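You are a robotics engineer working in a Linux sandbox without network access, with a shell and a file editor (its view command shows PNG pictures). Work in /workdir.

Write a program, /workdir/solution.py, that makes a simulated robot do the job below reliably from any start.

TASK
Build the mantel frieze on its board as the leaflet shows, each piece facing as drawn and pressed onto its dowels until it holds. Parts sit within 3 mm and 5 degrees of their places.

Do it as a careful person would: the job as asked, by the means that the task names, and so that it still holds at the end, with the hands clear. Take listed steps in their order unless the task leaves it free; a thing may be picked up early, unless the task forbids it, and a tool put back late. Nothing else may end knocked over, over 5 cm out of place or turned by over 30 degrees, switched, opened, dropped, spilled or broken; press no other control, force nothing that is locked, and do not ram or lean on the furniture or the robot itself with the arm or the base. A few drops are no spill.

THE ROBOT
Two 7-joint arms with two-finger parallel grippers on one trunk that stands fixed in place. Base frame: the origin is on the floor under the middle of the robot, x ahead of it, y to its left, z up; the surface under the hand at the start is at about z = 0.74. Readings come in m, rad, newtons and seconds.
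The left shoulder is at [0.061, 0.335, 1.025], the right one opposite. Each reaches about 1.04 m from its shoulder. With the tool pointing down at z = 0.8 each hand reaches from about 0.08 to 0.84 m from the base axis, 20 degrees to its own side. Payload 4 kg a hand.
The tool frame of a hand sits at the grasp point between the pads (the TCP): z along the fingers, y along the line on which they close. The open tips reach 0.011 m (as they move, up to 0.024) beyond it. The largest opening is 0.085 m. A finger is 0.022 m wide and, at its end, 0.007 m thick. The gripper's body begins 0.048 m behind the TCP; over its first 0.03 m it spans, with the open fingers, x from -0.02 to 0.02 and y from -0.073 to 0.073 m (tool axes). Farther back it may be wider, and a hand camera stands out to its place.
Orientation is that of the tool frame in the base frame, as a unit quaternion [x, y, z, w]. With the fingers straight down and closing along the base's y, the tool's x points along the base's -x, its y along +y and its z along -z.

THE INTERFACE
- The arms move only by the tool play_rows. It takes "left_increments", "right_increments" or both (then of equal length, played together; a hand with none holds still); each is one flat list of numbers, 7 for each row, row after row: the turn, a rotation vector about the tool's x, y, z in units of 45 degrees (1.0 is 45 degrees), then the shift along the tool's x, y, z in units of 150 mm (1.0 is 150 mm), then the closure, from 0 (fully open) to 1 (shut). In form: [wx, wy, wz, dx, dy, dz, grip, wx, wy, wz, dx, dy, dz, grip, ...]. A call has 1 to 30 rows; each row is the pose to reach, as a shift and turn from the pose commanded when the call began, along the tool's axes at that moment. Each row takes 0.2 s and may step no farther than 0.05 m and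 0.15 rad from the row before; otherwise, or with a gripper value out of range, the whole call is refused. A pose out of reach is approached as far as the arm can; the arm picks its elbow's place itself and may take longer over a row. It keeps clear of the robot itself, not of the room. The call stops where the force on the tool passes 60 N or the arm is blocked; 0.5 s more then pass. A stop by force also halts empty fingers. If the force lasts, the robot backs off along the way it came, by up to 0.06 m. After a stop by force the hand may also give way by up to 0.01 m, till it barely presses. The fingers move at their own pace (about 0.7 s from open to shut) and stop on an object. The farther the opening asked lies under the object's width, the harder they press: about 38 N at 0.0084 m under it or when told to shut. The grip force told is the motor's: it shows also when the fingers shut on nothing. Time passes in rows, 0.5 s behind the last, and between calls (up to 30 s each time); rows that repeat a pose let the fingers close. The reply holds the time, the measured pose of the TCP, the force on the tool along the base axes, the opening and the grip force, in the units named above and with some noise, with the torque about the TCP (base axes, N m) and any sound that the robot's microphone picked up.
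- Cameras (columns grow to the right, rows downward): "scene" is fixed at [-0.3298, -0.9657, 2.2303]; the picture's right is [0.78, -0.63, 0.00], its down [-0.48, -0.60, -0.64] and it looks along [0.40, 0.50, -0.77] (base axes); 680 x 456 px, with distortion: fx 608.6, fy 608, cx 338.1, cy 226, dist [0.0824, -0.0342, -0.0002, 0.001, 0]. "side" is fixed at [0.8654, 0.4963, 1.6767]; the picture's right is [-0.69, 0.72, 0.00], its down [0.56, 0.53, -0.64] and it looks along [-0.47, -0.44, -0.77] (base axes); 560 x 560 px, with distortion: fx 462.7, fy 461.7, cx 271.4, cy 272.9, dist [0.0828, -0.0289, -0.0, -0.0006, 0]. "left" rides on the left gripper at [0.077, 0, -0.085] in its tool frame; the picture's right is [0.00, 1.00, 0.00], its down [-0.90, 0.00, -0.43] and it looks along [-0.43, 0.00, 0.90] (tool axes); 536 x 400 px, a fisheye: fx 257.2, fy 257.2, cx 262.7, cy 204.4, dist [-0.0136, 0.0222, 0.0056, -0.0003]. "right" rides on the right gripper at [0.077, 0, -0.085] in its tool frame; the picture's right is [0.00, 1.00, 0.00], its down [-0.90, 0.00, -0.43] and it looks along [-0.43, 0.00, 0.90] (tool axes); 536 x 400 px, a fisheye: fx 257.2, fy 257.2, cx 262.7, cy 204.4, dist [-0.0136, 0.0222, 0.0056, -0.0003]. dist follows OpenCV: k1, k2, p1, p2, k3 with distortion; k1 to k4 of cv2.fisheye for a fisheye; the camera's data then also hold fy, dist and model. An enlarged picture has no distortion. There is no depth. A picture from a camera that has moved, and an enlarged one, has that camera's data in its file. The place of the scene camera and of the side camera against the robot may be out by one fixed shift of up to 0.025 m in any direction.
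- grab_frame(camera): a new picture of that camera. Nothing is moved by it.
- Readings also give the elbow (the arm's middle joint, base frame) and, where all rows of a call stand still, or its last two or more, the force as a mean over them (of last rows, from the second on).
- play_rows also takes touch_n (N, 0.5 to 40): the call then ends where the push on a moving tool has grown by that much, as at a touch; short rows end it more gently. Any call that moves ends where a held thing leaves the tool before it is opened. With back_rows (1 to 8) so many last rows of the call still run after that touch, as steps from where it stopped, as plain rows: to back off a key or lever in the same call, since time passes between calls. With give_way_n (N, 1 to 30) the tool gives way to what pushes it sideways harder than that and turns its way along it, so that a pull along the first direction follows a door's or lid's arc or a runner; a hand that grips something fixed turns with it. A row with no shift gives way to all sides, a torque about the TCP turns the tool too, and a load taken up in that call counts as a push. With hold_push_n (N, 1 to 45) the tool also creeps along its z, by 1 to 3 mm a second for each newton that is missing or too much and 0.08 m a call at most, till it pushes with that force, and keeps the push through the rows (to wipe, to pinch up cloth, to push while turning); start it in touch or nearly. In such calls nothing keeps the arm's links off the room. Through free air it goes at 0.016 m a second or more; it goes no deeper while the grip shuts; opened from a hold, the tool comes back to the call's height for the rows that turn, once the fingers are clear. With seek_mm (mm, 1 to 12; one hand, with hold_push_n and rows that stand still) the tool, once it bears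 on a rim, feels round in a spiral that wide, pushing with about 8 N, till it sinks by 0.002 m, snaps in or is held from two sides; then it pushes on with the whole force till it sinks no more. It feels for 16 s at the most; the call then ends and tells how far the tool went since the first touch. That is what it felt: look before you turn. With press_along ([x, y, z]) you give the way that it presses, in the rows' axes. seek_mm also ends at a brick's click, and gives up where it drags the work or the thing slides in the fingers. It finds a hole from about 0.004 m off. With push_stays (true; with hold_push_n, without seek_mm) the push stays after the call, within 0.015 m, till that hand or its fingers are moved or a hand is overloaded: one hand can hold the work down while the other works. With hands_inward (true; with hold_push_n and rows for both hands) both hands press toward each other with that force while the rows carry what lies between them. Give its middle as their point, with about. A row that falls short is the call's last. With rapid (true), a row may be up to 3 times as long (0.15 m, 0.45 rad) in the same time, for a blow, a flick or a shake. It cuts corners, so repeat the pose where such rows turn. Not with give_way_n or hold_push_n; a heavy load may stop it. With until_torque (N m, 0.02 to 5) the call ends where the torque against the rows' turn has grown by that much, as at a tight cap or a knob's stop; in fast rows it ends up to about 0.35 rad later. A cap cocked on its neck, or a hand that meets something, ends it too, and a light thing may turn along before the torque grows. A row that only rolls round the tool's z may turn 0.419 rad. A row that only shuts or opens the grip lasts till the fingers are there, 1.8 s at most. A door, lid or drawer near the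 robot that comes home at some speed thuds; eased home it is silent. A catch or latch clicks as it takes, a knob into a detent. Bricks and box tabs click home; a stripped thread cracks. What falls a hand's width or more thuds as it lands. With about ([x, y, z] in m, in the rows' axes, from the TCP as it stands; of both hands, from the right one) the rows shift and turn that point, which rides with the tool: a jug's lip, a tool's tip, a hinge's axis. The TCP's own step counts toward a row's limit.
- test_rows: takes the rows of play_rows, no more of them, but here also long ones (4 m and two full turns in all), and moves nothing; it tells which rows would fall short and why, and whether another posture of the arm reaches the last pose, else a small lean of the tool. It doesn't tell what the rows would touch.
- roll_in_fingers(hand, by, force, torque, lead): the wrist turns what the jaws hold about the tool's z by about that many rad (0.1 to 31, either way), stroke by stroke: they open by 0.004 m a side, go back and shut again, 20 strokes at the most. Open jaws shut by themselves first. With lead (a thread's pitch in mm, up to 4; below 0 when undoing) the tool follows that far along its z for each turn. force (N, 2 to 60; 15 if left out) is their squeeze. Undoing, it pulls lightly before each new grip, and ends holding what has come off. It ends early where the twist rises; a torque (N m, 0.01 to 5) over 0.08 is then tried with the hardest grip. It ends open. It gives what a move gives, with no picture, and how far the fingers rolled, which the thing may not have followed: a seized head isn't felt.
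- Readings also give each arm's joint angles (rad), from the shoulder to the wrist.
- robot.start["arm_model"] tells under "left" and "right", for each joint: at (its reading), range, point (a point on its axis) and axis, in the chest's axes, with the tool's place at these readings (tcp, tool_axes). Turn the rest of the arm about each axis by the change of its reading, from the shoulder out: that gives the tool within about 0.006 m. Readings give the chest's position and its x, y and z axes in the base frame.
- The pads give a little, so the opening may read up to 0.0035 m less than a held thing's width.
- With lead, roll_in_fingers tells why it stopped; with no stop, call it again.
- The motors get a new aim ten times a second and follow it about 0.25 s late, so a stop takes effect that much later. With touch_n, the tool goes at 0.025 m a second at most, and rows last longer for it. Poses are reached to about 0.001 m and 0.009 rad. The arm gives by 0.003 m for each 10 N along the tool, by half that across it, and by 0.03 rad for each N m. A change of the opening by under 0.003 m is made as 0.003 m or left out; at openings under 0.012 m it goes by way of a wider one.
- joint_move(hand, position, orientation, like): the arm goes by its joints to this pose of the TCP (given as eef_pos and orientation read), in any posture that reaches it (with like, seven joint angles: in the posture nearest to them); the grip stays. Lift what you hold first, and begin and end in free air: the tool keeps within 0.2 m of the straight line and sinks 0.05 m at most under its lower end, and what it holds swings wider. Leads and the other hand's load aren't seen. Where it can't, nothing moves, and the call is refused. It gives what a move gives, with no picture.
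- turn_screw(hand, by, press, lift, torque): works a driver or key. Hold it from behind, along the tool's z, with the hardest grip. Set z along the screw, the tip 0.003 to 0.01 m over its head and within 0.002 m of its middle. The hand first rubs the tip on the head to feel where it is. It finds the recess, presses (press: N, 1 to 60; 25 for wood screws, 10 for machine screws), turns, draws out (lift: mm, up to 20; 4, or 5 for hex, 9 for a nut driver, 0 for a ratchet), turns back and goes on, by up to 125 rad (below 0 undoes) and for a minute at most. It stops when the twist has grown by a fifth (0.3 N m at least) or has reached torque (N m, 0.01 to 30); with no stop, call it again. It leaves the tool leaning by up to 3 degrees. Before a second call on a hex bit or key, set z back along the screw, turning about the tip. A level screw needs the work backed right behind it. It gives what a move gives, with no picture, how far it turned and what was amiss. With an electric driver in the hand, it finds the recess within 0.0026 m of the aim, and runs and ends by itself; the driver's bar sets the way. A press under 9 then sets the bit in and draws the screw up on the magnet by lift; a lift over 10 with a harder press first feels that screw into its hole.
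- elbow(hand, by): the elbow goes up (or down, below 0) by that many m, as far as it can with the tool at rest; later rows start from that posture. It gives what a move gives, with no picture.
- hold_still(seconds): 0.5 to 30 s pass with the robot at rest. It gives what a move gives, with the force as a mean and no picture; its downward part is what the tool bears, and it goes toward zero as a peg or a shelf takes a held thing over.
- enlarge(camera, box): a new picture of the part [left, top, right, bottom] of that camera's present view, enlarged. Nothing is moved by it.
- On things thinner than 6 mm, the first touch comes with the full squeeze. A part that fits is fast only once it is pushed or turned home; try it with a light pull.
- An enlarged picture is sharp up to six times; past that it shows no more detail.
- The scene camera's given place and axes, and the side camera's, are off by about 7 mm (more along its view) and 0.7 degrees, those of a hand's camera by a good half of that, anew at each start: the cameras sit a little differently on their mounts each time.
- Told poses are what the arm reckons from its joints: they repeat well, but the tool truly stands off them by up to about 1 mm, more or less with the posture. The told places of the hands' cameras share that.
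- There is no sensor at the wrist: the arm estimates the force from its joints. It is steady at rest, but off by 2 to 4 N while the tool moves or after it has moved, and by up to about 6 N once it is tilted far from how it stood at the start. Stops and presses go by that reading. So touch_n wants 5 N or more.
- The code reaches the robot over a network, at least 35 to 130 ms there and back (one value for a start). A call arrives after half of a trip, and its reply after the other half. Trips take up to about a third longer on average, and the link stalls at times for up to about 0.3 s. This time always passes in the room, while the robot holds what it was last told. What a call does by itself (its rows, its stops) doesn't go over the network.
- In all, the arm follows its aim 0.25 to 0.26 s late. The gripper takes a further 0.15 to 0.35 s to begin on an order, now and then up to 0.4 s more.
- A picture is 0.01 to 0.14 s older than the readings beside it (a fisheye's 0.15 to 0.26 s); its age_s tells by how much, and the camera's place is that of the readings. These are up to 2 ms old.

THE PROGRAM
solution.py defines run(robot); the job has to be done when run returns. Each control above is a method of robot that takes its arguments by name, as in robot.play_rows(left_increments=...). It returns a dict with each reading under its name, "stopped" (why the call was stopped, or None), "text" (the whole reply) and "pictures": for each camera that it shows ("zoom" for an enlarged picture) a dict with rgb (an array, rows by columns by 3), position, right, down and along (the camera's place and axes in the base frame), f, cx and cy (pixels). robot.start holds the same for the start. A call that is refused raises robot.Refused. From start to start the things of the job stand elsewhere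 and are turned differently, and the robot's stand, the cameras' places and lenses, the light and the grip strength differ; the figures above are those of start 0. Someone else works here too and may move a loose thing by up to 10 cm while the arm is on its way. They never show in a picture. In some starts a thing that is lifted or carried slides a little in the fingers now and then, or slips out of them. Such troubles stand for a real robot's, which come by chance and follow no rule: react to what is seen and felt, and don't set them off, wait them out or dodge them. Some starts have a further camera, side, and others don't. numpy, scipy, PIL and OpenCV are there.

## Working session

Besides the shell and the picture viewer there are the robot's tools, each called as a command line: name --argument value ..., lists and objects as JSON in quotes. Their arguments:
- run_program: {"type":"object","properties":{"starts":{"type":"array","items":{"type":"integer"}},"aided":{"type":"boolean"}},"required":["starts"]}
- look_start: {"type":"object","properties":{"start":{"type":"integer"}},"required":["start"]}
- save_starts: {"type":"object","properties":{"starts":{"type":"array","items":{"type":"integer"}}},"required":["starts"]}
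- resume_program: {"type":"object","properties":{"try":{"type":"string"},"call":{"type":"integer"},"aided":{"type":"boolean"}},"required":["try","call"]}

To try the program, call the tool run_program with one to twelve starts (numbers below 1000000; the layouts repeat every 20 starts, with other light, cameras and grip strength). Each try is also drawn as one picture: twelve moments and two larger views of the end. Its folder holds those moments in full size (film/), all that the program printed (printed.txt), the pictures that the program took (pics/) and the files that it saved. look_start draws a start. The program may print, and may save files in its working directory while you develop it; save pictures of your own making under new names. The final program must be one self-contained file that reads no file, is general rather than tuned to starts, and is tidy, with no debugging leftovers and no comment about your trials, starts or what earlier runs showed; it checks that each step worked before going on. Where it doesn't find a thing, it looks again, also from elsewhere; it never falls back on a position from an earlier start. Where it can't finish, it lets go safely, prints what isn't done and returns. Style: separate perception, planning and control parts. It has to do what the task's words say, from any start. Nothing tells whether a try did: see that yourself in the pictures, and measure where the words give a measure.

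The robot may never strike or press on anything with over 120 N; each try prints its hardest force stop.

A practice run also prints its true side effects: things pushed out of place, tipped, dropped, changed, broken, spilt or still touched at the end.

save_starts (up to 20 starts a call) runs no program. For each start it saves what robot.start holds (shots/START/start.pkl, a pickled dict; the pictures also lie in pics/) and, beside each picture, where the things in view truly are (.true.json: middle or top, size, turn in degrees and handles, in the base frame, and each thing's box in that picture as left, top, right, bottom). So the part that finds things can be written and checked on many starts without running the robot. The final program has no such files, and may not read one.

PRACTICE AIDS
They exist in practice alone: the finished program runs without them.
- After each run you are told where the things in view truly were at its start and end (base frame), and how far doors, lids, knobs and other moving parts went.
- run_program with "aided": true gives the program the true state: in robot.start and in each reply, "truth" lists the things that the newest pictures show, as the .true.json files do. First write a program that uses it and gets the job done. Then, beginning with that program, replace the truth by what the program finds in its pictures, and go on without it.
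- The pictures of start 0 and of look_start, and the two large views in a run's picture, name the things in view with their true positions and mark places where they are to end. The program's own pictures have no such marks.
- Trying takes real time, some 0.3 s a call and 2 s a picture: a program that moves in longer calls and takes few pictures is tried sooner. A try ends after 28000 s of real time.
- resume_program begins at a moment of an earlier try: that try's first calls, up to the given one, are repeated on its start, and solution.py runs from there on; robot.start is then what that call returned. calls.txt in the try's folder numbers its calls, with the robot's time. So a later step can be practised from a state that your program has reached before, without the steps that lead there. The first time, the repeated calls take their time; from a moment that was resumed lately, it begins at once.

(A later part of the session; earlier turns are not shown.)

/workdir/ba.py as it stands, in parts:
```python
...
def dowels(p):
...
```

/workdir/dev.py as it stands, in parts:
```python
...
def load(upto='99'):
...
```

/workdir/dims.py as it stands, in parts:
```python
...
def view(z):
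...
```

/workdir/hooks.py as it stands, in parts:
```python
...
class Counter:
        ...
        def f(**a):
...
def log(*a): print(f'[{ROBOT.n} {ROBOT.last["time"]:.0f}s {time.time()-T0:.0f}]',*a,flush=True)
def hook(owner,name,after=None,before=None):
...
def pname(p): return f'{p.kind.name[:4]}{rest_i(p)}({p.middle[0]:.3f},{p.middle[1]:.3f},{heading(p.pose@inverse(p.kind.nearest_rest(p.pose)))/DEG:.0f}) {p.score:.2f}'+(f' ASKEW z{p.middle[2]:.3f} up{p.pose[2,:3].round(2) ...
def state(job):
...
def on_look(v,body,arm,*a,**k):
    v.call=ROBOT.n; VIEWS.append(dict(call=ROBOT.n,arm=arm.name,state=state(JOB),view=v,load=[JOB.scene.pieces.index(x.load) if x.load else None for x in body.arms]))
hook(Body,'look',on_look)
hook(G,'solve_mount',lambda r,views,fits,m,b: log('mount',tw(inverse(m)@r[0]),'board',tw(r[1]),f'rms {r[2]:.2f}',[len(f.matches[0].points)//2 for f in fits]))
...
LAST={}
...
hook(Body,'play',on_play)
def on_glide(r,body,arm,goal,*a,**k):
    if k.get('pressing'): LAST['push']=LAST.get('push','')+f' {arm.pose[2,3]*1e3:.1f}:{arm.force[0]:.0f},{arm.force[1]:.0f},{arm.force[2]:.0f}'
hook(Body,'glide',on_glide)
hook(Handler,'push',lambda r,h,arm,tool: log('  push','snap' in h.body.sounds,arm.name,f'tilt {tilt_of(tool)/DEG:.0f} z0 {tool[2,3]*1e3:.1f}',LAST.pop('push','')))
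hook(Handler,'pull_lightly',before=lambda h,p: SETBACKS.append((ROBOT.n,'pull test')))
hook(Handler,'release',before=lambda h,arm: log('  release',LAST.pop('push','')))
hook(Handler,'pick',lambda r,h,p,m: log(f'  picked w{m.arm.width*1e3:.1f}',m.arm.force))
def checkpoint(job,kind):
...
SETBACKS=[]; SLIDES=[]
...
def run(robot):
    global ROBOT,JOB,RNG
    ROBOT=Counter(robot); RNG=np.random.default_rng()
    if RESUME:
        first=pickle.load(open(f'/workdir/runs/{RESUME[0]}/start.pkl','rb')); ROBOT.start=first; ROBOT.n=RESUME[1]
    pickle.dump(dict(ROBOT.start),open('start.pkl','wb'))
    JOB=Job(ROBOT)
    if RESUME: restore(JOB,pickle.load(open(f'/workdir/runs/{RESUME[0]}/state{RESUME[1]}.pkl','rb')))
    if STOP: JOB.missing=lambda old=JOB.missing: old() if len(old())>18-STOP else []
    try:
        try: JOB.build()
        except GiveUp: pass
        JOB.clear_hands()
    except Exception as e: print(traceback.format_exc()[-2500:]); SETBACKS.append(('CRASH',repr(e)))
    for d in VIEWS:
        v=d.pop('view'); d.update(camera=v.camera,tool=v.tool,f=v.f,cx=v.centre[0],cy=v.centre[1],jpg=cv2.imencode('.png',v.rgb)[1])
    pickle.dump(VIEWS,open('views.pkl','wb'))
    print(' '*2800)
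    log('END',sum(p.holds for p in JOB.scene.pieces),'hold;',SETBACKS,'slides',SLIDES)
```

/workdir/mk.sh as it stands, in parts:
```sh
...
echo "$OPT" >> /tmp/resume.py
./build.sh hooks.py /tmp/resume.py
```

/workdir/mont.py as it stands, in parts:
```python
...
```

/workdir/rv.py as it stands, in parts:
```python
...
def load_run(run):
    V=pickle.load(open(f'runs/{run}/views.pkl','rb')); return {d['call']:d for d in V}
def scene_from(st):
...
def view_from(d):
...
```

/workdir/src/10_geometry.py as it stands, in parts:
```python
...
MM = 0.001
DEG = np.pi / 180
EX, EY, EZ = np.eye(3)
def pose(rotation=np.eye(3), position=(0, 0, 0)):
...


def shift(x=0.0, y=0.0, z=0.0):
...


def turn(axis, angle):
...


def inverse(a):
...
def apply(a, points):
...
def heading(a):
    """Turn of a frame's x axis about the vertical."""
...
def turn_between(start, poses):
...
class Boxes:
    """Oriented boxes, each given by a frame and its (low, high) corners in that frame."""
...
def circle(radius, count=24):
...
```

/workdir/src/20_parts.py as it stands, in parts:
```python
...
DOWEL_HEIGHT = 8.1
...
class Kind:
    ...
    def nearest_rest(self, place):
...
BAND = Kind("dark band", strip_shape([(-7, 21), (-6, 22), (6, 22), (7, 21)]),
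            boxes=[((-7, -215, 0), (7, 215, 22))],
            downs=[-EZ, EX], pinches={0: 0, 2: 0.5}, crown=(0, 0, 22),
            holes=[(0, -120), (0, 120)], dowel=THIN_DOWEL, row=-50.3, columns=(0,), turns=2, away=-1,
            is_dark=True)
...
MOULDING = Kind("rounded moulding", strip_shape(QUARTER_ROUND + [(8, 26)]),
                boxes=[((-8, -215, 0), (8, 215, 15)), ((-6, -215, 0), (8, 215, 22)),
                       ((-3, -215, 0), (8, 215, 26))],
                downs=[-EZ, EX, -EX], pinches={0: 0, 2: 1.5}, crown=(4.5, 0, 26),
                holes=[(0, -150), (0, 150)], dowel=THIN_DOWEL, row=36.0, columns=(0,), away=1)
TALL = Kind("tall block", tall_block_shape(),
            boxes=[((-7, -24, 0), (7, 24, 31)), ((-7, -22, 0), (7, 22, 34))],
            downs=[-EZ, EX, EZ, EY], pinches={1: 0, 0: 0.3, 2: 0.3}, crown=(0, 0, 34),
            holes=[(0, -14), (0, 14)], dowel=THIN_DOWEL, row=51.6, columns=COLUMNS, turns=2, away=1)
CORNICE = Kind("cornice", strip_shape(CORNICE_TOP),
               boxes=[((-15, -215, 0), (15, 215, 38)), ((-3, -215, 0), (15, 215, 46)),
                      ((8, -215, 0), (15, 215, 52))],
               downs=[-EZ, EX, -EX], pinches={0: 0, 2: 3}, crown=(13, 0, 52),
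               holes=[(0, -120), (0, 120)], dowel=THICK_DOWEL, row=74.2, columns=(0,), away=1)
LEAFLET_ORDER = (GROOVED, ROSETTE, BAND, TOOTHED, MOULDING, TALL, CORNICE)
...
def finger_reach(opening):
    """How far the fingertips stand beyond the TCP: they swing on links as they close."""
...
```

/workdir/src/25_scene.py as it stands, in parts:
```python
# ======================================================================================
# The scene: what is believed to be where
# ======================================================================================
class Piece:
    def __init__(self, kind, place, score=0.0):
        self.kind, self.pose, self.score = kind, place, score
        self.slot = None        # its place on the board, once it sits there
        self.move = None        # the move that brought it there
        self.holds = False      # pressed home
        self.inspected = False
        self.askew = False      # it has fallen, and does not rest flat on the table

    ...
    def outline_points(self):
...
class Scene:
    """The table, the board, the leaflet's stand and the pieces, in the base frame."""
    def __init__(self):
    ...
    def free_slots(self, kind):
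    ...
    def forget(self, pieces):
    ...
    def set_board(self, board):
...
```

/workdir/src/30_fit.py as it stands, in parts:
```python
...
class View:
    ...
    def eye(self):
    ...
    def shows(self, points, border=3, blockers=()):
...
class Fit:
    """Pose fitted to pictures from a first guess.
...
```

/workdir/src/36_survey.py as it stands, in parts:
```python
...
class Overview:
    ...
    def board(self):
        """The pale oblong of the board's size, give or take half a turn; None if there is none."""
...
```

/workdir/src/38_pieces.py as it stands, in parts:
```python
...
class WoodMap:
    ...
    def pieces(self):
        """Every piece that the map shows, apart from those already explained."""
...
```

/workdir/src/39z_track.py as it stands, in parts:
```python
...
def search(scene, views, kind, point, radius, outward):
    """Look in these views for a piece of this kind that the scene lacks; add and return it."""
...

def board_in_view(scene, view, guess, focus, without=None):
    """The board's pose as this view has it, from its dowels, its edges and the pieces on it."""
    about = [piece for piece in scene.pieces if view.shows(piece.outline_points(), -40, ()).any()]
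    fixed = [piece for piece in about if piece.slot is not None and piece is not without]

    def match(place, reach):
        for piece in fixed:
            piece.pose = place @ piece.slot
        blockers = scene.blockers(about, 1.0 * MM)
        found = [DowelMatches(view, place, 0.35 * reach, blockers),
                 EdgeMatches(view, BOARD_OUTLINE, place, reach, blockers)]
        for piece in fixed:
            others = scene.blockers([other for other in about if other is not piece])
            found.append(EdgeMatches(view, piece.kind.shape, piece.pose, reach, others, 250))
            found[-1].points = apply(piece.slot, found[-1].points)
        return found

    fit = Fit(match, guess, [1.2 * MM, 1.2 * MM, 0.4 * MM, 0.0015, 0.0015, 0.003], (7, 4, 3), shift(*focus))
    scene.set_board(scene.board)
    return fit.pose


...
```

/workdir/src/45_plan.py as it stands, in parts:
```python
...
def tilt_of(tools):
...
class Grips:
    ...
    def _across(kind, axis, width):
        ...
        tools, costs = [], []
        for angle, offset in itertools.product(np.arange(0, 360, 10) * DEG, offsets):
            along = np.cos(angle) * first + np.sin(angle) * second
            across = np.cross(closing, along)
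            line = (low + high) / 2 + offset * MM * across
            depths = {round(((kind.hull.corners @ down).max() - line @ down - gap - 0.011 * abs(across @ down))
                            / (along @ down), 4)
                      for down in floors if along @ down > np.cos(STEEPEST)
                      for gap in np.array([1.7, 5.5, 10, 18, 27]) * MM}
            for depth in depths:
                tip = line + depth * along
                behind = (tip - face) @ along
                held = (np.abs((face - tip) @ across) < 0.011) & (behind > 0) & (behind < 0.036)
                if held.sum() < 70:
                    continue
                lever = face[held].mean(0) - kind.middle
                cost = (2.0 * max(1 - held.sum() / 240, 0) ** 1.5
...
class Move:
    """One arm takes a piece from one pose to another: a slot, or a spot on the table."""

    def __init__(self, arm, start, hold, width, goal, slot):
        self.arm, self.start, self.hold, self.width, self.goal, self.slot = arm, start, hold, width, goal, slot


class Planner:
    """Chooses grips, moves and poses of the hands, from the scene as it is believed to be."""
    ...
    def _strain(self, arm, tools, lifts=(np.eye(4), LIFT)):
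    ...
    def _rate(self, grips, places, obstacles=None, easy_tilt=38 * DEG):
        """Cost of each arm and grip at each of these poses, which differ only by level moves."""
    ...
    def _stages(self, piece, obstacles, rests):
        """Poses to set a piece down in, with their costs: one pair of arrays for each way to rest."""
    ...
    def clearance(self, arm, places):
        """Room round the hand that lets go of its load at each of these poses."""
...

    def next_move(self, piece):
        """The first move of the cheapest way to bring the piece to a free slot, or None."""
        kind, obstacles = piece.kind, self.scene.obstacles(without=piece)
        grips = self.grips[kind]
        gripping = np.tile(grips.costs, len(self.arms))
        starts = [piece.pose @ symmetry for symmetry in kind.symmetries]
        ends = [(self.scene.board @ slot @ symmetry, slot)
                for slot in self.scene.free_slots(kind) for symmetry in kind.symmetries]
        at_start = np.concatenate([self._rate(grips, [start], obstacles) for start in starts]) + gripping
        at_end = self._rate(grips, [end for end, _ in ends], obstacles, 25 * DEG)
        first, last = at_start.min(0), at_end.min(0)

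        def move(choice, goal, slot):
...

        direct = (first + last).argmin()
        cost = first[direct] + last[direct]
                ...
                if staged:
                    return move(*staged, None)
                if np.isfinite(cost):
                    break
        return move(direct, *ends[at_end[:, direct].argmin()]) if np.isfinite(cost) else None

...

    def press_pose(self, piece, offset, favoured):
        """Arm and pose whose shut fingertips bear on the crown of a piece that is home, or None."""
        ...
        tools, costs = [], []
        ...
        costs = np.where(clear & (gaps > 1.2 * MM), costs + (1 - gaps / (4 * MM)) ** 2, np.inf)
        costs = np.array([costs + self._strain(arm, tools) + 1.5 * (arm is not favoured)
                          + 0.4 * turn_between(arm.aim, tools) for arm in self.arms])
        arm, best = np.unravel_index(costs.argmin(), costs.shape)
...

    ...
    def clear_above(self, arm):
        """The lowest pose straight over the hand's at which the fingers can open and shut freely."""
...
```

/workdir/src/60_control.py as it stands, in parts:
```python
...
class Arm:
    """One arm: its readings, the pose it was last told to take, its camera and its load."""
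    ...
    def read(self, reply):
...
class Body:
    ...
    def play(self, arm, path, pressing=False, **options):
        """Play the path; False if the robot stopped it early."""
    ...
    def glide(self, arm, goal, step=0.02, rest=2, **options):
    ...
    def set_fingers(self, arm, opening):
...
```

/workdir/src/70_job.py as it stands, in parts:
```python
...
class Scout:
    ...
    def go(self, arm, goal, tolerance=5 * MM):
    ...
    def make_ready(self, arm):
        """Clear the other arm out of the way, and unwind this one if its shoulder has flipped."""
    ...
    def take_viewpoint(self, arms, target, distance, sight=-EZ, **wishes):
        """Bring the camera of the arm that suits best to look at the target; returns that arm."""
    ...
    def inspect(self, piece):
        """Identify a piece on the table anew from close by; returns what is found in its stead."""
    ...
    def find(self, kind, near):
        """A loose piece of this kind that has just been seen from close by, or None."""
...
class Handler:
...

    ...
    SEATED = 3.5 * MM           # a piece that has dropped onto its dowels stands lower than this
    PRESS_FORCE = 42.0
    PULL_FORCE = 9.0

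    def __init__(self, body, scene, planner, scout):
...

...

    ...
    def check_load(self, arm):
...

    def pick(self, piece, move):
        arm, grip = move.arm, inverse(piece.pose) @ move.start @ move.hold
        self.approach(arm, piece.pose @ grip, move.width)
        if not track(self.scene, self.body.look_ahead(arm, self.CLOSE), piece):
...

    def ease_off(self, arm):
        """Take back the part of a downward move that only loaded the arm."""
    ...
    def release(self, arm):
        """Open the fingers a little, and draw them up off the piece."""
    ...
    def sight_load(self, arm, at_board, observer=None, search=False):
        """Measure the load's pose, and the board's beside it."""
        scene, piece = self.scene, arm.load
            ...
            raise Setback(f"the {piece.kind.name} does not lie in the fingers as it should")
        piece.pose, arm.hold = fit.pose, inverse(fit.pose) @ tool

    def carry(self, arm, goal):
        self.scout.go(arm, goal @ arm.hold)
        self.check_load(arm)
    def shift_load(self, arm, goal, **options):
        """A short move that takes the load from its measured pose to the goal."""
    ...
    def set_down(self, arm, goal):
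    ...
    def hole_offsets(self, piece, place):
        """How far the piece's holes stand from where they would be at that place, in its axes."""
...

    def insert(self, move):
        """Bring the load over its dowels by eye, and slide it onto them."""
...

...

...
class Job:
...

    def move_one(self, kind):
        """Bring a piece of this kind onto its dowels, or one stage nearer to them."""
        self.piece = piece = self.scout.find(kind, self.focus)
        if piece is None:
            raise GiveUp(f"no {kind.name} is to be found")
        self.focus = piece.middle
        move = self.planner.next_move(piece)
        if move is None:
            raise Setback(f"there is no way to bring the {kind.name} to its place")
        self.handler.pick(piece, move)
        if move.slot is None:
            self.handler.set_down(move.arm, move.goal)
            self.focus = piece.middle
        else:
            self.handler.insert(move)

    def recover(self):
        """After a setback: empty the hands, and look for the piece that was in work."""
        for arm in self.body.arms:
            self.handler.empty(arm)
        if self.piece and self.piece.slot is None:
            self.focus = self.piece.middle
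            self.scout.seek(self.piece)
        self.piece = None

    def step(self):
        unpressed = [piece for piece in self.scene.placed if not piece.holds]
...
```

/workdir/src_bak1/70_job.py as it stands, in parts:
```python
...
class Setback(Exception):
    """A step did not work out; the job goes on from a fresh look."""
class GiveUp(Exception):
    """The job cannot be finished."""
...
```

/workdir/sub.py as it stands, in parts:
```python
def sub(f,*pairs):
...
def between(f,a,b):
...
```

```bash
cd /workdir; cp solution.py sol_021.py; python3 - <<'E'
import re
s=open('hooks.py').read()
s=s.replace("""    v.call=ROBOT.n; VIEWS.append(dict(call=ROBOT.n,arm=arm.name,state=state(JOB),view=v,load=[JOB.scene.pieces.index(x.load) if x.load else None for x in body.arms]))
""","""    v.call=ROBOT.n; VIEWS.append(dict(call=ROBOT.n,arm=arm.name,state=state(JOB),camera=v.camera,tool=v.tool,f=v.f,cx=v.centre[0],cy=v.centre[1],jpg=cv2.imencode('.png',v.rgb,[cv2.IMWRITE_PNG_COMPRESSION,1])[1],load=[JOB.scene.pieces.index(x.load) if x.load else None for x in body.arms]))
    with open('views.pkl','ab') as f: pickle.dump(VIEWS.pop(),f)
""")
a=s.index("    for d in VIEWS:\n"); b=s.index("    print(' '*2800)")
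s=s[:a]+s[b:]
s=s.replace("log('END',","import resource; log(resource.getrusage(0).ru_maxrss//1000,'MB END',")
open('hooks.py','w').write(s)
s=open('rv.py').read()
s=s.replace("""    V=pickle.load(open(f'runs/{run}/views.pkl','rb')); return {d['call']:d for d in V}""","""    V=[]; f=open(f'runs/{run}/views.pkl','rb')
    while f.peek(1):
        d=pickle.load(f); V+=d if isinstance(d,list) else [d]
    return {d['call']:d for d in V}""")
open('rv.py','w').write(s)
E
du -sh runs; df -h . | tail -1
cat > solution.py <<'E'
import time
def show(r): print(r['time'],r['right_eef_pos'],r['right_force'],r.get('heard'),r['stopped'])
def run(robot):
    show(robot.start)
    for k in range(3):
        show(robot.hold_still(seconds=0.5)); time.sleep(1.0)
E
```

```text
1.6G	runs
/dev/vda        252G  3.2G   79G   4% /
```

resume_program --try "021_start13" --call 188

```text
start 13: the program ran to its end; ended at 413 s after 3 calls; force stops 0; side effects: frieze triglyph1 is still touched; picture: runs/022_start13/film.png
truly, at the start (base frame, m): grooved block middle [0.428, 0.442, 0.748], turned 136.0 degrees; grooved block middle [0.805, 0.234, 0.748], turned 103.0 degrees; grooved block middle [0.609, 0.426, 0.748], turned 30.0 degrees; grooved block middle [0.614, 0.254, 0.748], turned 1.0 degrees; round rosette middle [0.447, 0.258, 0.747], turned 58.0 degrees; round rosette middle [0.419, 0.345, 0.747], turned 113.0 degrees; round rosette middle [0.519, 0.349, 0.747], turned 128.0 degrees; dark flat band middle [0.353, -0.074, 0.751], turned -87.0 degrees; toothed strip middle [0.376, -0.503, 0.748], turned -139.0 degrees; toothed strip middle [0.613, -0.467, 0.748], turned 66.0 degrees; toothed strip middle [0.714, -0.39, 0.748], turned 108.0 degrees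; toothed strip middle [0.491, -0.362, 0.748], turned 130.0 degrees; rounded moulding middle [0.415, -0.053, 0.753], turned -88.0 degrees; tall block middle [0.571, -0.364, 0.747], turned -78.0 degrees; tall block middle [0.371, -0.387, 0.747], turned 97.0 degrees; tall block middle [0.801, -0.298, 0.747], turned 115.0 degrees
truly, at the end (base frame, m): grooved block middle [0.602, -0.11, 0.767], turned -90.0 degrees; grooved block middle [0.602, -0.23, 0.767], turned -90.0 degrees; grooved block middle [0.602, 0.01, 0.767], turned -90.0 degrees; grooved block middle [0.602, 0.13, 0.767], turned -90.0 degrees; round rosette middle [0.447, 0.258, 0.747], turned 58.0 degrees; round rosette middle [0.419, 0.345, 0.747], turned 113.0 degrees; round rosette middle [0.519, 0.349, 0.747], turned 128.0 degrees; dark flat band middle [0.353, -0.074, 0.751], turned -87.0 degrees; toothed strip middle [0.376, -0.503, 0.748], turned -139.0 degrees; toothed strip middle [0.613, -0.467, 0.748], turned 66.0 degrees; toothed strip middle [0.714, -0.39, 0.748], turned 108.0 degrees; toothed strip middle [0.491, -0.362, 0.748], turned 130.0 degrees; rounded moulding middle [0.415, -0.053, 0.753], turned -88.0 degrees; tall block middle [0.571, -0.364, 0.747], turned -78.0 degrees; tall block middle [0.371, -0.387, 0.747], turned 97.0 degrees; tall block middle [0.801, -0.298, 0.747], turned 115.0 degrees
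407.9 [0.6087, -0.23, 0.7855] [-1.3, 0.3, 4.2] None None
408.9 [0.6081, -0.2303, 0.7808] [-0.2, -0.7, 6.1] snap None
411.0 [0.6082, -0.2303, 0.7808] [-0.1, -0.7, 6.1] None None
413.1 [0.6082, -0.2303, 0.7808] [-0.1, -0.7, 6.0] None None
```

```bash
cd /workdir; ls data | head -30; cat > t11.py <<'E'
from dev import *
import json,os
def truth(s):
    th={}
    for f in glob.glob(f'shots/{s}/**/*.true.json',recursive=True):
        d=json.load(open(f)); d=d if isinstance(d,list) else d.get('things',d)
        for t in d:
            th[(t['name'],tuple(t['centre']))]=t
    return list(th.values())
for s in range(20):
    print(s,len(truth(s)),sorted(set(t['name'] for t in truth(s))) if s<2 else '', os.path.exists(f'data/scene{s}.pkl') and [(k,T[:2,3].round(3),round(heading(T)/DEG)) for k,T in pickle.load(open(f'data/scene{s}.pkl','rb'))[3] if k in(2,4,6)])
E
python3 t11.py; cat t3.py | head -40
```

```text
s0.pkl
s1.pkl
s10.pkl
s2.pkl
s3.pkl
s4.pkl
s5.pkl
s6.pkl
s7.pkl
s8.pkl
s9.pkl
scene0.pkl
scene3.pkl
scene6.pkl
0 16 ['dark flat band', 'grooved block', 'round rosette', 'rounded moulding', 'tall block', 'toothed strip'] [(6, array([ 0.416, -0.049]), 0), (4, array([ 0.36 , -0.043]), 1), (2, array([ 0.31 , -0.099]), -176)]
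1 16 ['dark flat band', 'grooved block', 'round rosette', 'rounded moulding', 'tall block', 'toothed strip'] False
2 16  False
3 16  [(6, array([0.368, 0.041]), 0), (2, array([0.301, 0.021]), -180), (2, array([0.257, 0.055]), 0)]
4 16  False
5 16  False
6 16  [(6, array([ 0.567, -0.018]), 2), (2, array([0.504, 0.027]), 179), (2, array([0.455, 0.011]), -3)]
7 16  False
8 16  False
9 16  False
10 16  False
11 16  False
12 16  False
13 16  False
14 16  False
15 16  False
16 16  False
17 16  False
18 16  False
19 16  False
from t2 import *
import json
def recal(V,sc):
    # stand-in for the calibration: turn each camera so that the board fits
    for part in (V[:4],V[4:]):
        vs=part[2:]; fits=[fit_board(v,sc.board,[.005,.005,.005,.01,.01,.02],(6,4,3)) for v in vs]
        m=inverse(vs[0].tool)@vs[0].camera
        d=np.mean([apply(inverse(v.camera),f.pose[:3,3])-apply(inverse(v.camera),np.r_[sc.board[:2,3],.758]) for v,f in zip(vs,fits)],0)
        for v in part: v.camera=v.camera@shift(*-d)
    sc.board=shift(*sc.board[:2,3],.758)@turn(EZ,heading(sc.board))
if __name__=='__main__':
  ims=[]
  for s in eval(sys.argv[1]):
    V=views_of(s); sc,o=scene_of(V); recal(V,sc); sc.stand=Overview(V,.74).stand(sc.board); t=time.time()
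    m=WoodMap(V,sc,sc.table_outline.min(0),sc.table_outline.max(0)); f0=m.field.copy(); P=m.pieces()
    T=json.load(open(glob.glob(f'shots/{s}/pics/*scene.true.json')[0])); T=T['things']
    print(s,round(time.time()-t,1),len(P),[sum(p.kind is k for p in P) for k in LEAFLET_ORDER],[(f[:2,3],b[0][1,1].round(3)) for f,b in sc.stand])
    out=[]
    for p in P:
        q=min(T,key=lambda q:np.linalg.norm(np.array(q['centre'][:2])-p.middle[:2])); d=np.linalg.norm(np.array(q['centre'][:2])-p.middle[:2])
        ri=[i for i,r in enumerate(p.kind.rests) if r is p.kind.nearest_rest(p.pose)][0]
        e=wrap(np.arctan2(p.pose[1,1],p.pose[0,1])-q['yaw']*DEG-np.pi)/DEG
        out.append(f"{p.kind.name[:4]}{ri} {p.score:.2f} s{p.shade:.1f} ({p.log[1][1] if len(p.log)>1 else ''} {p.log[min(1,len(p.log)-1)][0]/p.score:.2f})"+(f" {q['name'][:4]} {d*1000:.0f} {e:.0f}" if d<.02 else f" ?{heading(p.pose)/DEG:.0f}"))
    print('  ',' | '.join(out))
    ims.append(np.dstack([(f0+1)*100]*2+[(m.field+1)*100]).astype(np.uint8).transpose(1,0,2)[::-1,::-1].copy())
  mont([cv2.resize(i,(800,450)) for i in ims[:4]],'v/a.png',2,1)
```

```bash
cd /workdir; cat sub.py; python3 - <<'E'
from sub import *
sub('src/39z_track.py','''def board_in_view(scene, view, guess, focus, without=None):
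    """The board's pose as this view has it, from its dowels, its edges and the pieces on it."""
    about = [piece for piece in scene.pieces if view.shows(piece.outline_points(), -40, ()).any()]
    fixed = [piece for piece in about if piece.slot is not None and piece is not without]
''','''def fit_board_near(scene, view, guess, focus, spread, reaches):
    """Fit the board to one view, by its dowels, its edges and the pieces on it."""
    about = [piece for piece in scene.pieces if view.shows(piece.outline_points(), -40, ()).any()]
    fixed = [piece for piece in about if piece.slot is not None]
''','''    fit = Fit(match, guess, [1.2 * MM, 1.2 * MM, 0.4 * MM, 0.0015, 0.0015, 0.003], (7, 4, 3), shift(*focus))
    scene.set_board(scene.board)
    return fit.pose
''','''    fit = Fit(match, guess, spread, reaches, shift(*focus))
    scene.set_board(scene.board)
    return fit


def board_in_view(scene, view, guess, focus):
    """The pose of the board, which lies on the table, as this view has it round the focus."""
    spread = [1.2 * MM, 1.2 * MM, 0.4 * MM, 0.0015, 0.0015, 0.003]
    return fit_board_near(scene, view, guess, focus, spread, (7, 4, 3)).pose


def board_rise(scene, view, lying, focus, suspected):
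    """How far the board, which is loose in its frame, has been lifted at the focus."""
    spread = [1.2 * MM, 1.2 * MM, 2.5 * MM, 0.015, 0.008, 0.003]
    fit = max((fit_board_near(scene, view, shift(z=height) @ lying, focus, spread, (9, 5, 3)) for height in (0, suspected)),
              key=lambda fit: fit.agreement.sum())
    return (apply(fit.pose @ inverse(lying), focus) - focus)[2]
''')
E
cat > t12.py <<'E'
from rv import *
import re
for run in sys.argv[1:]:
    R=load_run(run); out=[]
    for l in open(f'runs/{run}/printed.txt'):
        m=re.search(r'\[(\d+).*held .*\| at ([^|]*)\|.*B',l)
        if not m: continue
        c=int(m.group(1)); z=float(m.group(2).split()[2])
        if not (6.6<z<12): continue
        if l.count(' B ')>1: c-=1
        d=R[c]; v=view_from(d); sc=scene_from(d['state']); i=[x for x in d['load'] if x is not None][0]; p=sc.pieces[i]
        t=time.time(); r=board_rise(sc,v,v.arm['board'],p.middle,(z-1)*MM)
        out.append(f'{c}{p.kind.name[:2]} {z:.0f}:{r*1e3:.1f}')
    print(run,' '.join(out),time.time()-t)
E
python3 t12.py 021_start13 021_start12 021_start7
```

```text
def sub(f,*pairs):
    s=open(f).read()
    for a,b in zip(pairs[::2],pairs[1::2]):
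        assert a in s,(f,a)
        s=s.replace(a,b)
    open(f,'w').write(s)
def between(f,a,b):
    s=open(f).read(); i=s.index(a); return s[i:s.index(b,i)] if b else s[i:]
021_start13 66gr 10:-0.4 97gr 11:-0.0 130gr 10:0.1 136gr 10:0.1 186gr 10:0.2 192gr 7:6.3 195gr 12:10.9 197gr 12:10.8 200gr 11:10.8 202gr 11:10.9 205gr 11:10.9 0.24173521995544434
021_start12 68gr 11:-0.0 89gr 11:0.4 122gr 10:0.2 151gr 10:-0.0 181ro 10:0.1 208ro 10:0.2 236ro 10:0.1 287da 11:0.7 290da 10:0.6 325to 10:0.8 356to 10:0.8 387to 11:0.6 449to 11:0.9 485ro 10:0.3 488ro 10:0.3 491ro 11:0.2 497ro 10:0.3 500ro 11:0.3 503ro 10:0.0 556ta 12:-0.1 601ta 11:0.0 606ta 11:0.0 611ta 10:0.1 651ta 11:-0.0 701ta 11:0.1 738co 11:0.1 741co 10:0.1 744co 11:0.3 747co 10:0.1 0.33678412437438965
021_start7 68gr 11:-0.6 97gr 10:0.2 138gr 10:0.0 171gr 11:-0.3 202ro 11:0.1 229ro 11:-0.2 260ro 11:0.0 302da 10:0.2 305da 11:0.1 340to 10:0.7 372to 10:0.8 403to 11:0.4 434to 10:0.7 470ro 11:0.0 473ro 10:0.1 476ro 11:0.2 479ro 10:0.1 486ro 11:0.1 489ro 10:0.1 492ro 11:0.2 495ro 10:0.0 561ta 10:-0.4 567ta 10:-0.6 573ta 10:-0.4 620ta 10:-0.6 625ta 10:-0.3 670ta 10:-0.4 771ta 11:-0.2 805co 9:-0.2 808co 11:0.0 811co 11:0.0 0.31581878662109375
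```

```bash
cd /workdir; grep -n "def circle" -A4 src/10_geometry.py; grep -n "def shift" -A4 src/10_geometry.py; python3 - <<'E'
from sub import *
f='src/70_job.py'
sub(f,between(f,'    def insert(self, move):','# ======================================================================================\n# The job'),'''    def line_up(self, arm, goal, observer):
        """Bring the holes of the load, which has just been sighted, to where they are at the goal."""
        for _ in range(3):
            self.shift_load(arm, goal)
            if not observer:
                return
            self.sight_load(arm, True, observer)
            if np.abs(self.hole_offsets(arm.load, goal)[:, :2]).max() < 0.6 * MM:
                return

    def slide_on(self, arm, goal):
        """Lower the load onto its dowels.  Where it sticks, give way to the side and wriggle it."""
        tare, tool = arm.force, shift(z=-1 * MM) @ goal @ inverse(arm.load.pose) @ arm.aim
        self.body.glide(arm, tool, step=0.008, touch_n=14, pressing=True)
        for radius in (0.5 * MM, 1.0 * MM):
            height = arm.pose[2, 3] - tool[2, 3]
            if height < self.SEATED + 1 * MM:
                break
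            middle = shift(*(arm.force - tare)[:2] * self.GIVE, max(height - 6.5 * MM, 0)) @ tool
            wriggle = [shift(*point) @ middle for point in circle(radius, 6)]
            self.body.play(arm, [middle, *wriggle, middle, middle], pressing=True)
        self.ease_off(arm)
        self.check_load(arm)

    def insert(self, move):
        """Bring the load over its dowels by eye, and slide it onto them."""
        scene, arm, piece = self.scene, move.arm, move.arm.load
        kind, place = piece.kind, inverse(scene.board) @ move.goal

        def over(height, aside=0.0):
            return scene.board @ shift(x=aside * kind.away, z=height) @ place

        beside = [other.kind.high[2] for other in scene.placed if abs(other.slot[0, 3] - place[0, 3]) < 0.045]
        clear = max(beside, default=DOWEL_HEIGHT * MM) + 0.014
        self.carry(arm, over(clear, self.ASIDE))
        observer = self.body.other(arm) if kind.is_long else None
        if observer:
            end = apply(over(0.02), (0, 0.2 * observer.side * np.sign(move.goal[1, 1]), 0))
            self.scout.take_viewpoint([observer], end, 0.19, (0.3 * -kind.away, -0.6 * observer.side, -1))
        self.sight_load(arm, True, observer, search=True)
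        self.shift_load(arm, over(clear, self.ASIDE), rest=0)
        self.shift_load(arm, over(self.OVER_DOWELS, self.ASIDE), touch_n=10)
        self.sight_load(arm, True, observer)
        self.body.sounds = ""
        for _ in range(4):
            if self.planner.clearance(arm, over(0)[None])[0] < -0.5 * MM:
                raise Setback(f"the {kind.name} has slid too far in the fingers")
            self.line_up(arm, over(self.OVER_DOWELS), observer)
            self.slide_on(arm, over(0))
            if self.is_seated(arm, place, observer) or not self.draw_off(arm, place, observer):
                break
        else:
            raise Setback(f"the {kind.name} does not go onto its dowels")
        piece.slot, piece.pose = move.slot, scene.board @ move.slot
        self.release(arm)

    def is_seated(self, arm, place, observer):
        """Whether the load sits low on the dowels of this place on the board."""
        if "snap" in self.body.sounds:
            return True
        self.sight_load(arm, True, observer)
        offsets = np.abs(self.hole_offsets(arm.load, self.scene.board @ place)).max(0)
        return "snap" in self.body.sounds or (offsets[2] < self.SEATED and offsets[:2].max() < 2 * MM)

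    def draw_off(self, arm, place, observer):
        """Raise the load just clear of its dowels.  If the board comes too, lower both and return False."""
        height = self.hole_offsets(arm.load, self.scene.board @ place)[:, 2].min()
        self.body.glide(arm, shift(z=np.clip(self.OVER_DOWELS - height, 2 * MM, 6 * MM)) @ arm.aim)
        view = self.sight_load(arm, True, observer)
        height = self.hole_offsets(arm.load, self.scene.board @ place)[:, 2].min()
        rise = board_rise(self.scene, view, arm.board, arm.load.middle, height)
        if rise > 2.5 * MM:
            self.body.glide(arm, shift(z=-rise) @ arm.pose, step=0.002, pressing=True)
        return rise <= 2.5 * MM

    def push(self, arm, tool):
        """Bear down at this pose with growing force; True if the piece is heard or felt to be home."""
        body = self.body
        body.glide(arm, shift(z=4 * MM) @ tool)
        tare, force = arm.force, np.zeros(3)
        lean_on = np.array([0, 0, -3.0 * MM])
        while body.glide(arm, shift(*lean_on) @ tool, step=0.004, pressing=True) and "snap" not in body.sounds:
            force = arm.force - tare
            if force[2] > self.PRESS_FORCE or lean_on[2] < -0.04:
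                break
            lean_on += np.r_[force[:2] * self.GIVE, -np.clip((self.PRESS_FORCE + 3 - force[2]) * 0.4, 2, 5) * MM]
        is_down = force[2] > self.PRESS_FORCE and abs(arm.pose[2, 3] - tool[2, 3]) < 2.5 * MM
        body.glide(arm, shift(z=0.012) @ tool, step=0.01, rest=1)
        return is_down or "snap" in body.sounds

    def press(self, piece):
        """Press a piece that sits on its dowels: in the middle, and if need be toward its ends."""
        reach = 0.8 * np.abs(piece.kind.holes).max(0) * MM
        is_home = []
        for offset in (0 * reach, reach, -reach):
            choice = None if "snap" in self.body.sounds else self.planner.press_pose(piece, offset)
            if choice:
                arm, tool = choice
                self.scout.make_ready(arm)
                if arm.opening > 0:
                    self.body.glide(arm, self.planner.clear_above(arm), rest=0)
                    self.body.set_fingers(arm, 0.0)
                self.scout.go(arm, shift(z=0.008) @ tool)
                is_home.append(self.push(arm, tool))
        piece.holds = "snap" in self.body.sounds or any(is_home[-1:])
        if not piece.holds:
            piece.slot = None
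            raise Setback(f"the {piece.kind.name} does not go home")


''')
sub(f,'''    PRESS_FORCE = 42.0
    PULL_FORCE = 9.0
''','''    ASIDE = 2.5 * MM            # a piece comes down this much farther from its neighbours
    GIVE = 0.15 * MM            # by this much the hand gives way to each newton from the side
    PRESS_FORCE = 42.0
''','''        """Measure the load's pose, and the board's beside it."""''','''        """Measure the load's pose, and the board's beside it; returns the arm's own view."""''',
'''        piece.pose, arm.hold = fit.pose, inverse(fit.pose) @ tool

''','''        piece.pose, arm.hold = fit.pose, inverse(fit.pose) @ tool
        return views[0]

''',between(f,'    def move_one(self, kind):','    def recover'),'''    def move_one(self, kind):
        """Bring a piece of this kind onto its dowels or one stage nearer to them, or make room for it."""
        piece = self.scout.find(kind, self.focus)
        if piece is None:
            raise GiveUp(f"no {kind.name} is to be found")
        self.focus = piece.middle
        move = self.planner.next_move(piece) or self.make_room(piece)
        self.piece = move.piece
        self.handler.pick(move)
        if move.slot is None:
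            self.handler.set_down(move.arm, move.goal)
            self.focus = piece.middle
        else:
            self.handler.insert(move)

    def make_room(self, piece):
        """A move that takes a neighbour away from a piece that the fingers cannot get at."""
        for neighbour in self.planner.crowding(piece):
            for other in [neighbour] if neighbour.askew else self.scout.inspect(neighbour):
                move = self.planner.move_aside(other, piece)
                if move:
                    return move
        self.piece = piece
        raise Setback(f"there is no way to bring the {piece.kind.name} to its place")

''','''    def pick(self, piece, move):
        arm, grip = move.arm, inverse(piece.pose) @ move.start @ move.hold
''','''    def pick(self, move):
        arm, piece = move.arm, move.piece
        grip = inverse(piece.pose) @ move.start @ move.hold
''')
sub('src/25_scene.py','''        self.move = None        # the move that brought it there
''','')
f='src/45_plan.py'
sub(f,'''    def __init__(self, arm, start, hold, width, goal, slot):
        self.arm, self.start, self.hold, self.width, self.goal, self.slot = arm, start, hold, width, goal, slot
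''','''    def __init__(self, piece, arm, start, hold, width, goal, slot):
        self.piece, self.arm, self.start, self.goal, self.slot = piece, arm, start, goal, slot
        self.hold, self.width = hold, width     # the tool's pose in the piece's frame; the width gripped
''',between(f,'    def next_move(self, piece):','        direct = (first'),'''    def _takings(self, piece, obstacles):
        """Cost of each arm and grip at the piece as it lies, with a row for each of its symmetries."""
        grips = self.grips[piece.kind]
        costs = [self._rate(grips, [piece.pose @ symmetry], obstacles) for symmetry in piece.kind.symmetries]
        return np.concatenate(costs) + np.tile(grips.costs, len(self.arms))

    def _move(self, piece, takings, choice, goal, slot=None):
        grips = self.grips[piece.kind]
        arm, grip = divmod(choice, len(grips.poses))
        start = piece.pose @ piece.kind.symmetries[takings[:, choice].argmin()]
        return Move(piece, self.arms[arm], start, grips.poses[grip], grips.widths[grip], goal, slot)

    def crowding(self, piece):
        """The loose pieces that lie close to this one, the closest first."""
        body = Boxes([(np.eye(4), piece.kind.boxes)])
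        gaps = {other: body.gaps(piece.pose[None], Boxes([(other.pose, other.kind.boxes)]), 0.06)[0]
                for other in self.scene.loose if other is not piece}
        return sorted((other for other in gaps if gaps[other] < 0.05), key=gaps.get)

    def move_aside(self, piece, crowded):
        """A move that leaves the piece on the table, well away from the crowded one, or None."""
        obstacles = self.scene.obstacles(without=piece)
        takings = self._takings(piece, obstacles)
        room = [(crowded.pose, [(crowded.kind.low - 0.03, crowded.kind.high + 0.03)])]
        for places, extras in self._stages(piece, self.scene.obstacles(piece, room), [piece.kind.nearest_rest(piece.pose)]):
            extras = extras + 0.4 * turn_between(piece.pose, places)
            best = np.argsort((self._rate(self.grips[piece.kind], places) + takings.min(0)).min(1) + extras)[:20]
            costs = self._rate(self.grips[piece.kind], places[best], obstacles) + takings.min(0) + extras[best, None]
            stage, choice = np.unravel_index(costs.argmin(), costs.shape)
            if np.isfinite(costs[stage, choice]):
                return self._move(piece, takings, choice, places[best[stage]])
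        return None

    def next_move(self, piece):
        """The first move of the cheapest way to bring the piece to a free slot, or None."""
        kind, obstacles = piece.kind, self.scene.obstacles(without=piece)
        grips = self.grips[kind]
        gripping = np.tile(grips.costs, len(self.arms))
        ends = [(self.scene.board @ slot @ symmetry, slot)
                for slot in self.scene.free_slots(kind) for symmetry in kind.symmetries]
        takings = self._takings(piece, obstacles)
        at_end = self._rate(grips, [end for end, _ in ends], obstacles, 25 * DEG)
        first, last = takings.min(0), at_end.min(0)
''','''                    return move(*staged, None)''','''                    return self._move(piece, takings, *staged)''',
'''        return move(direct, *ends[at_end[:, direct].argmin()]) if np.isfinite(cost) else None''',
'''        return self._move(piece, takings, direct, *ends[at_end[:, direct].argmin()]) if np.isfinite(cost) else None''',
'def press_pose(self, piece, offset, favoured):','def press_pose(self, piece, offset):',
'''        costs = np.array([costs + self._strain(arm, tools) + 1.5 * (arm is not favoured)
''','''        costs = np.array([costs + self._strain(arm, tools) + 3 * np.linalg.norm(arm.aim[:3, 3] - piece.middle)
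''','[1.7, 5.5, 10, 18, 27]','[1.7, 5.5, 10, 14, 18, 27]')
sub('hooks.py',"hook(Handler,'pull_lightly',before=lambda h,p: SETBACKS.append((ROBOT.n,'pull test')))\n","""hook(Handler,'slide_on',lambda r,h,arm,goal: log('  slide',LAST['push'].count(':')>1 and (STUCK.append(ROBOT.n) or 'STUCK') or '',LAST.pop('push','')),lambda h,arm,goal: LAST.pop('push',''))
hook(G,'board_rise',lambda r,*a: (log(f'  board rise {r*1e3:.1f}'),SETBACKS.append((ROBOT.n,f'redo {r*1e3:.0f}'))))
hook(Planner,'move_aside',lambda m,pl,p,c: log('ASIDE',pname(p),m and (m.arm.name,m.goal[:3,3].round(3),round(heading(m.goal)/DEG))))
STUCK=[]
""","lambda r,h,p,m: log(f'  picked","lambda r,h,m: log(f'  picked",
"""def on_glide(r,body,arm,goal,*a,**k):
    if k.get('pressing'): LAST""","""def on_glide(r,body,arm,path,pressing=False,**k):
    if pressing and len(path)>1: LAST""","hook(Body,'glide',on_glide)","hook(Body,'play',on_glide)","'slides',SLIDES)","'slides',SLIDES,'stuck',STUCK)")
E
grep -n "def turn_between" -A4 src/10_geometry.py
cat > t13.py <<'E'
from dev import *
from rv import load_run,scene_from
import json
def truth(s): 
    return json.load(open(glob.glob(f'shots/{s}/pics/*scene.true.json')[0]))['things']
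base=scene_from(load_run('021_start9')[509]['state'])
pl=None; rng=np.random.default_rng(0)
for s in eval(sys.argv[1]):
    T=truth(s%20); st=pickle.load(open(f'shots/{s%20}/start.pkl','rb')); arms=[Arm(n,st) for n in('left','right')]
    by={t['name'][:7]:t for t in T}
    bx=0.51+0.05*round((by['rounded']['centre'][0]+0.195-0.51)/0.05); byy=np.clip(round(by['rounded']['centre'][1]/0.05)*0.05,-0.1,0.1)
    sc=Scene(); d=np.array([bx,byy])-base.board[:2,3]; D=shift(*d)
    sc.board=D@base.board; sc.table_outline=base.table_outline+d; sc.stand=[(D@f,b) for f,b in base.stand]
    for k,n in((BAND,'dark fl'),(MOULDING,'rounded')):
        t=by[n]; sc.pieces.append(Piece(k,shift(*t['centre'][:2],.74)@turn(EZ,(t['yaw']+90)*DEG)))
    sc.pieces.append(Piece(CORNICE,shift(bx-0.14,byy+rng.uniform(-.03,.03),.74)))
    if s>=20:
        sc.pieces[1].pose=shift(bx-0.14-0.023-rng.uniform(.012,.025),byy,.74); sc.pieces[0].pose=shift(sc.pieces[1].pose[0,3]-0.015-rng.uniform(.012,.02),byy,.74)
    for t in T:
        if t['name'][:4] in('tall',): sc.pieces.append(Piece(TALL,shift(*t['centre'][:2],.74)@turn(EZ,t['yaw']*DEG+np.pi/2)@TALL.rests[1]))
    if pl is None: pl=Planner(sc,arms)
    pl.scene,pl.arms=sc,arms; o=f'{s} b{bx:.2f} gaps {(sc.pieces[1].pose[0,3]-sc.pieces[0].pose[0,3])*1e3-15:.0f} {(sc.pieces[2].pose[0,3]-sc.pieces[1].pose[0,3])*1e3-23:.0f}'; t0=time.time()
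    for k in LEAFLET_ORDER:
        if not k.is_long:
            sc.forget([p for p in sc.loose if p.kind is k])
            for sl in k.slots: p=Piece(k,sc.board@sl); p.slot=sl; sc.pieces.append(p)
            continue
        p=[p for p in sc.loose if p.kind is k][0]; o+=' | '+k.name[:4]
        for n in range(5):
            m=pl.next_move(p)
            if m is None:
                for q in pl.crowding(p):
                    m=pl.move_aside(q,p)
                    if m: o+=f' ASIDE {q.kind.name[:4]} {(m.goal[:2,3]-q.pose[:2,3]).round(2)} {heading(m.goal)/DEG:.0f}'; break
            if m is None: o+=' NONE'; p.slot=k.slots[0]; break
            tip=apply(m.hold,(0,0,finger_reach(m.width)))
            o+=f" {m.arm.name[0]}{m.width*1e3:.0f}/{tilt_of(m.start@m.hold)/DEG:.0f}/{tilt_of(m.goal@m.hold)/DEG:.0f} tip{tip[2]*1e3:.0f}"
            m.piece.pose=m.goal
            if m.slot is not None: p.slot=m.slot; break
        p.pose=sc.board@p.slot; pp=pl.press_pose(p,np.zeros(2)); o+=(f" P{tilt_of(pp[1])/DEG:.0f}" if pp else ' NOPRESS')
    print(o,f'{time.time()-t0:.0f}s',flush=True)
E
python3 t13.py "range(26)"
```

```text
186:def circle(radius, count=24):
187-    angles = np.arange(count) * 2 * np.pi / count
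188-    return radius * np.c_[np.cos(angles), np.sin(angles)]
189-
190-
16:def shift(x=0.0, y=0.0, z=0.0):
17-    return pose(position=(x, y, z))
18-
19-
20-def turn(axis, angle):
58:def turn_between(start, poses):
59-    return np.arccos(np.clip(((poses[..., :3, :3] * start[:3, :3]).sum((-1, -2)) - 1) / 2, -1, 1))
60-
61-
62-def tipped_onto(down):
0 b0.56 gaps 35 33 | dark l14/0/0 tip10 P0 | roun l16/0/0 tip10 P0 | corn r30/0/0 tip27 P0 0s
1 b0.61 gaps 33 39 | dark l14/0/0 tip10 P0 | roun l16/0/0 tip10 P0 | corn l30/0/0 tip27 P0 0s
2 b0.56 gaps 28 31 | dark l14/0/0 tip10 P0 | roun l16/0/0 tip10 P0 | corn r30/0/0 tip27 P0 0s
3 b0.51 gaps 27 45 | dark r14/0/0 tip10 P0 | roun r16/0/0 tip10 P0 | corn l30/0/0 tip27 P0 0s
4 b0.56 gaps 42 34 | dark l14/0/0 tip10 P0 | roun l16/0/0 tip10 P0 | corn l30/0/0 tip27 P0 0s
5 b0.56 gaps 19 31 | dark l14/0/0 tip10 P0 | roun l16/0/0 tip10 P0 | corn l30/0/0 tip27 P0 0s
6 b0.71 gaps 34 44 | dark r14/0/0 tip10 P0 | roun ASIDE corn [0.14 0.37] 90 l30/0/0 tip27 NONE P16 | corn NONE P24 1s
7 b0.51 gaps 38 33 | dark l14/0/0 tip10 P0 | roun l16/0/0 tip10 P0 | corn l30/0/0 tip27 P0 0s
8 b0.66 gaps 27 33 | dark l14/0/0 tip10 P0 | roun l16/0/0 tip10 P0 | corn l30/10/10 tip29 P8 0s
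9 b0.56 gaps 34 19 | dark r14/0/0 tip10 P0 | roun ASIDE corn [0.18 0.4 ] 60 l30/0/0 tip27 l16/0/0 tip10 P0 | corn l30/0/0 tip27 P0 1s
10 b0.66 gaps 31 41 | dark r14/0/0 tip10 P0 | roun r16/0/0 tip10 P0 | corn r30/10/10 tip29 P8 0s
11 b0.61 gaps 15 31 | dark l14/0/0 tip18 P0 | roun l16/0/0 tip10 P0 | corn r30/10/10 tip29 P8 0s
12 b0.56 gaps 43 29 | dark l14/0/0 tip10 P0 | roun l16/0/0 tip10 P0 | corn l30/0/0 tip27 P0 0s
13 b0.61 gaps 47 32 | dark l14/0/0 tip10 P0 | roun r16/0/0 tip10 P0 | corn r30/0/0 tip27 P8 0s
14 b0.61 gaps 26 40 | dark l14/0/0 tip10 P0 | roun l16/0/0 tip10 P0 | corn r30/10/10 tip29 P8 0s
15 b0.61 gaps 47 33 | dark l14/0/0 tip10 P0 | roun r16/0/0 tip10 P0 | corn r30/0/0 tip27 P0 0s
16 b0.61 gaps 24 31 | dark r14/0/0 tip10 P0 | roun l16/0/0 tip10 P0 | corn l30/0/0 tip27 P0 0s
17 b0.66 gaps 36 30 | dark l14/0/0 tip10 P0 | roun r16/0/0 tip10 P8 | corn l30/20/20 tip31 P16 0s
18 b0.61 gaps 22 31 | dark l14/0/0 tip10 P0 | roun r16/0/0 tip10 P0 | corn r30/0/0 tip27 P8 0s
19 b0.56 gaps 47 31 | dark r14/0/0 tip10 P0 | roun l16/0/0 tip10 P0 | corn l30/0/0 tip27 P0 0s
20 b0.56 gaps 17 14 | dark l14/0/0 tip18 P0 | roun ASIDE corn [0.06 0.41] -60 l30/0/0 tip27 l16/0/0 tip10 P0 | corn l30/0/0 tip27 P0 1s
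21 b0.61 gaps 15 20 | dark l14/0/0 tip18 P0 | roun ASIDE corn [ 0.2  -0.38] -30 r30/0/0 tip27 l16/0/0 tip10 P0 | corn r30/20/20 tip31 P0 1s
22 b0.56 gaps 17 25 | dark l14/0/0 tip18 P0 | roun l16/0/0 tip10 P0 | corn r30/0/0 tip27 P0 0s
23 b0.51 gaps 15 21 | dark r14/0/0 tip18 P0 | roun ASIDE corn [ 0.21 -0.37] -30 r30/0/0 tip27 r16/0/0 tip10 P0 | corn r30/0/0 tip27 P0 1s
24 b0.56 gaps 16 21 | dark l14/0/0 tip18 P0 | roun ASIDE corn [0.06 0.4 ] -60 l30/0/0 tip27 l16/0/0 tip10 P0 | corn l30/0/0 tip27 P0 1s
25 b0.56 gaps 19 18 | dark l14/0/0 tip10 P0 | roun ASIDE corn [ 0.21 -0.3 ] -60 r30/0/0 tip27 l16/0/0 tip10 P0 | corn r30/0/0 tip27 P0 1s
```

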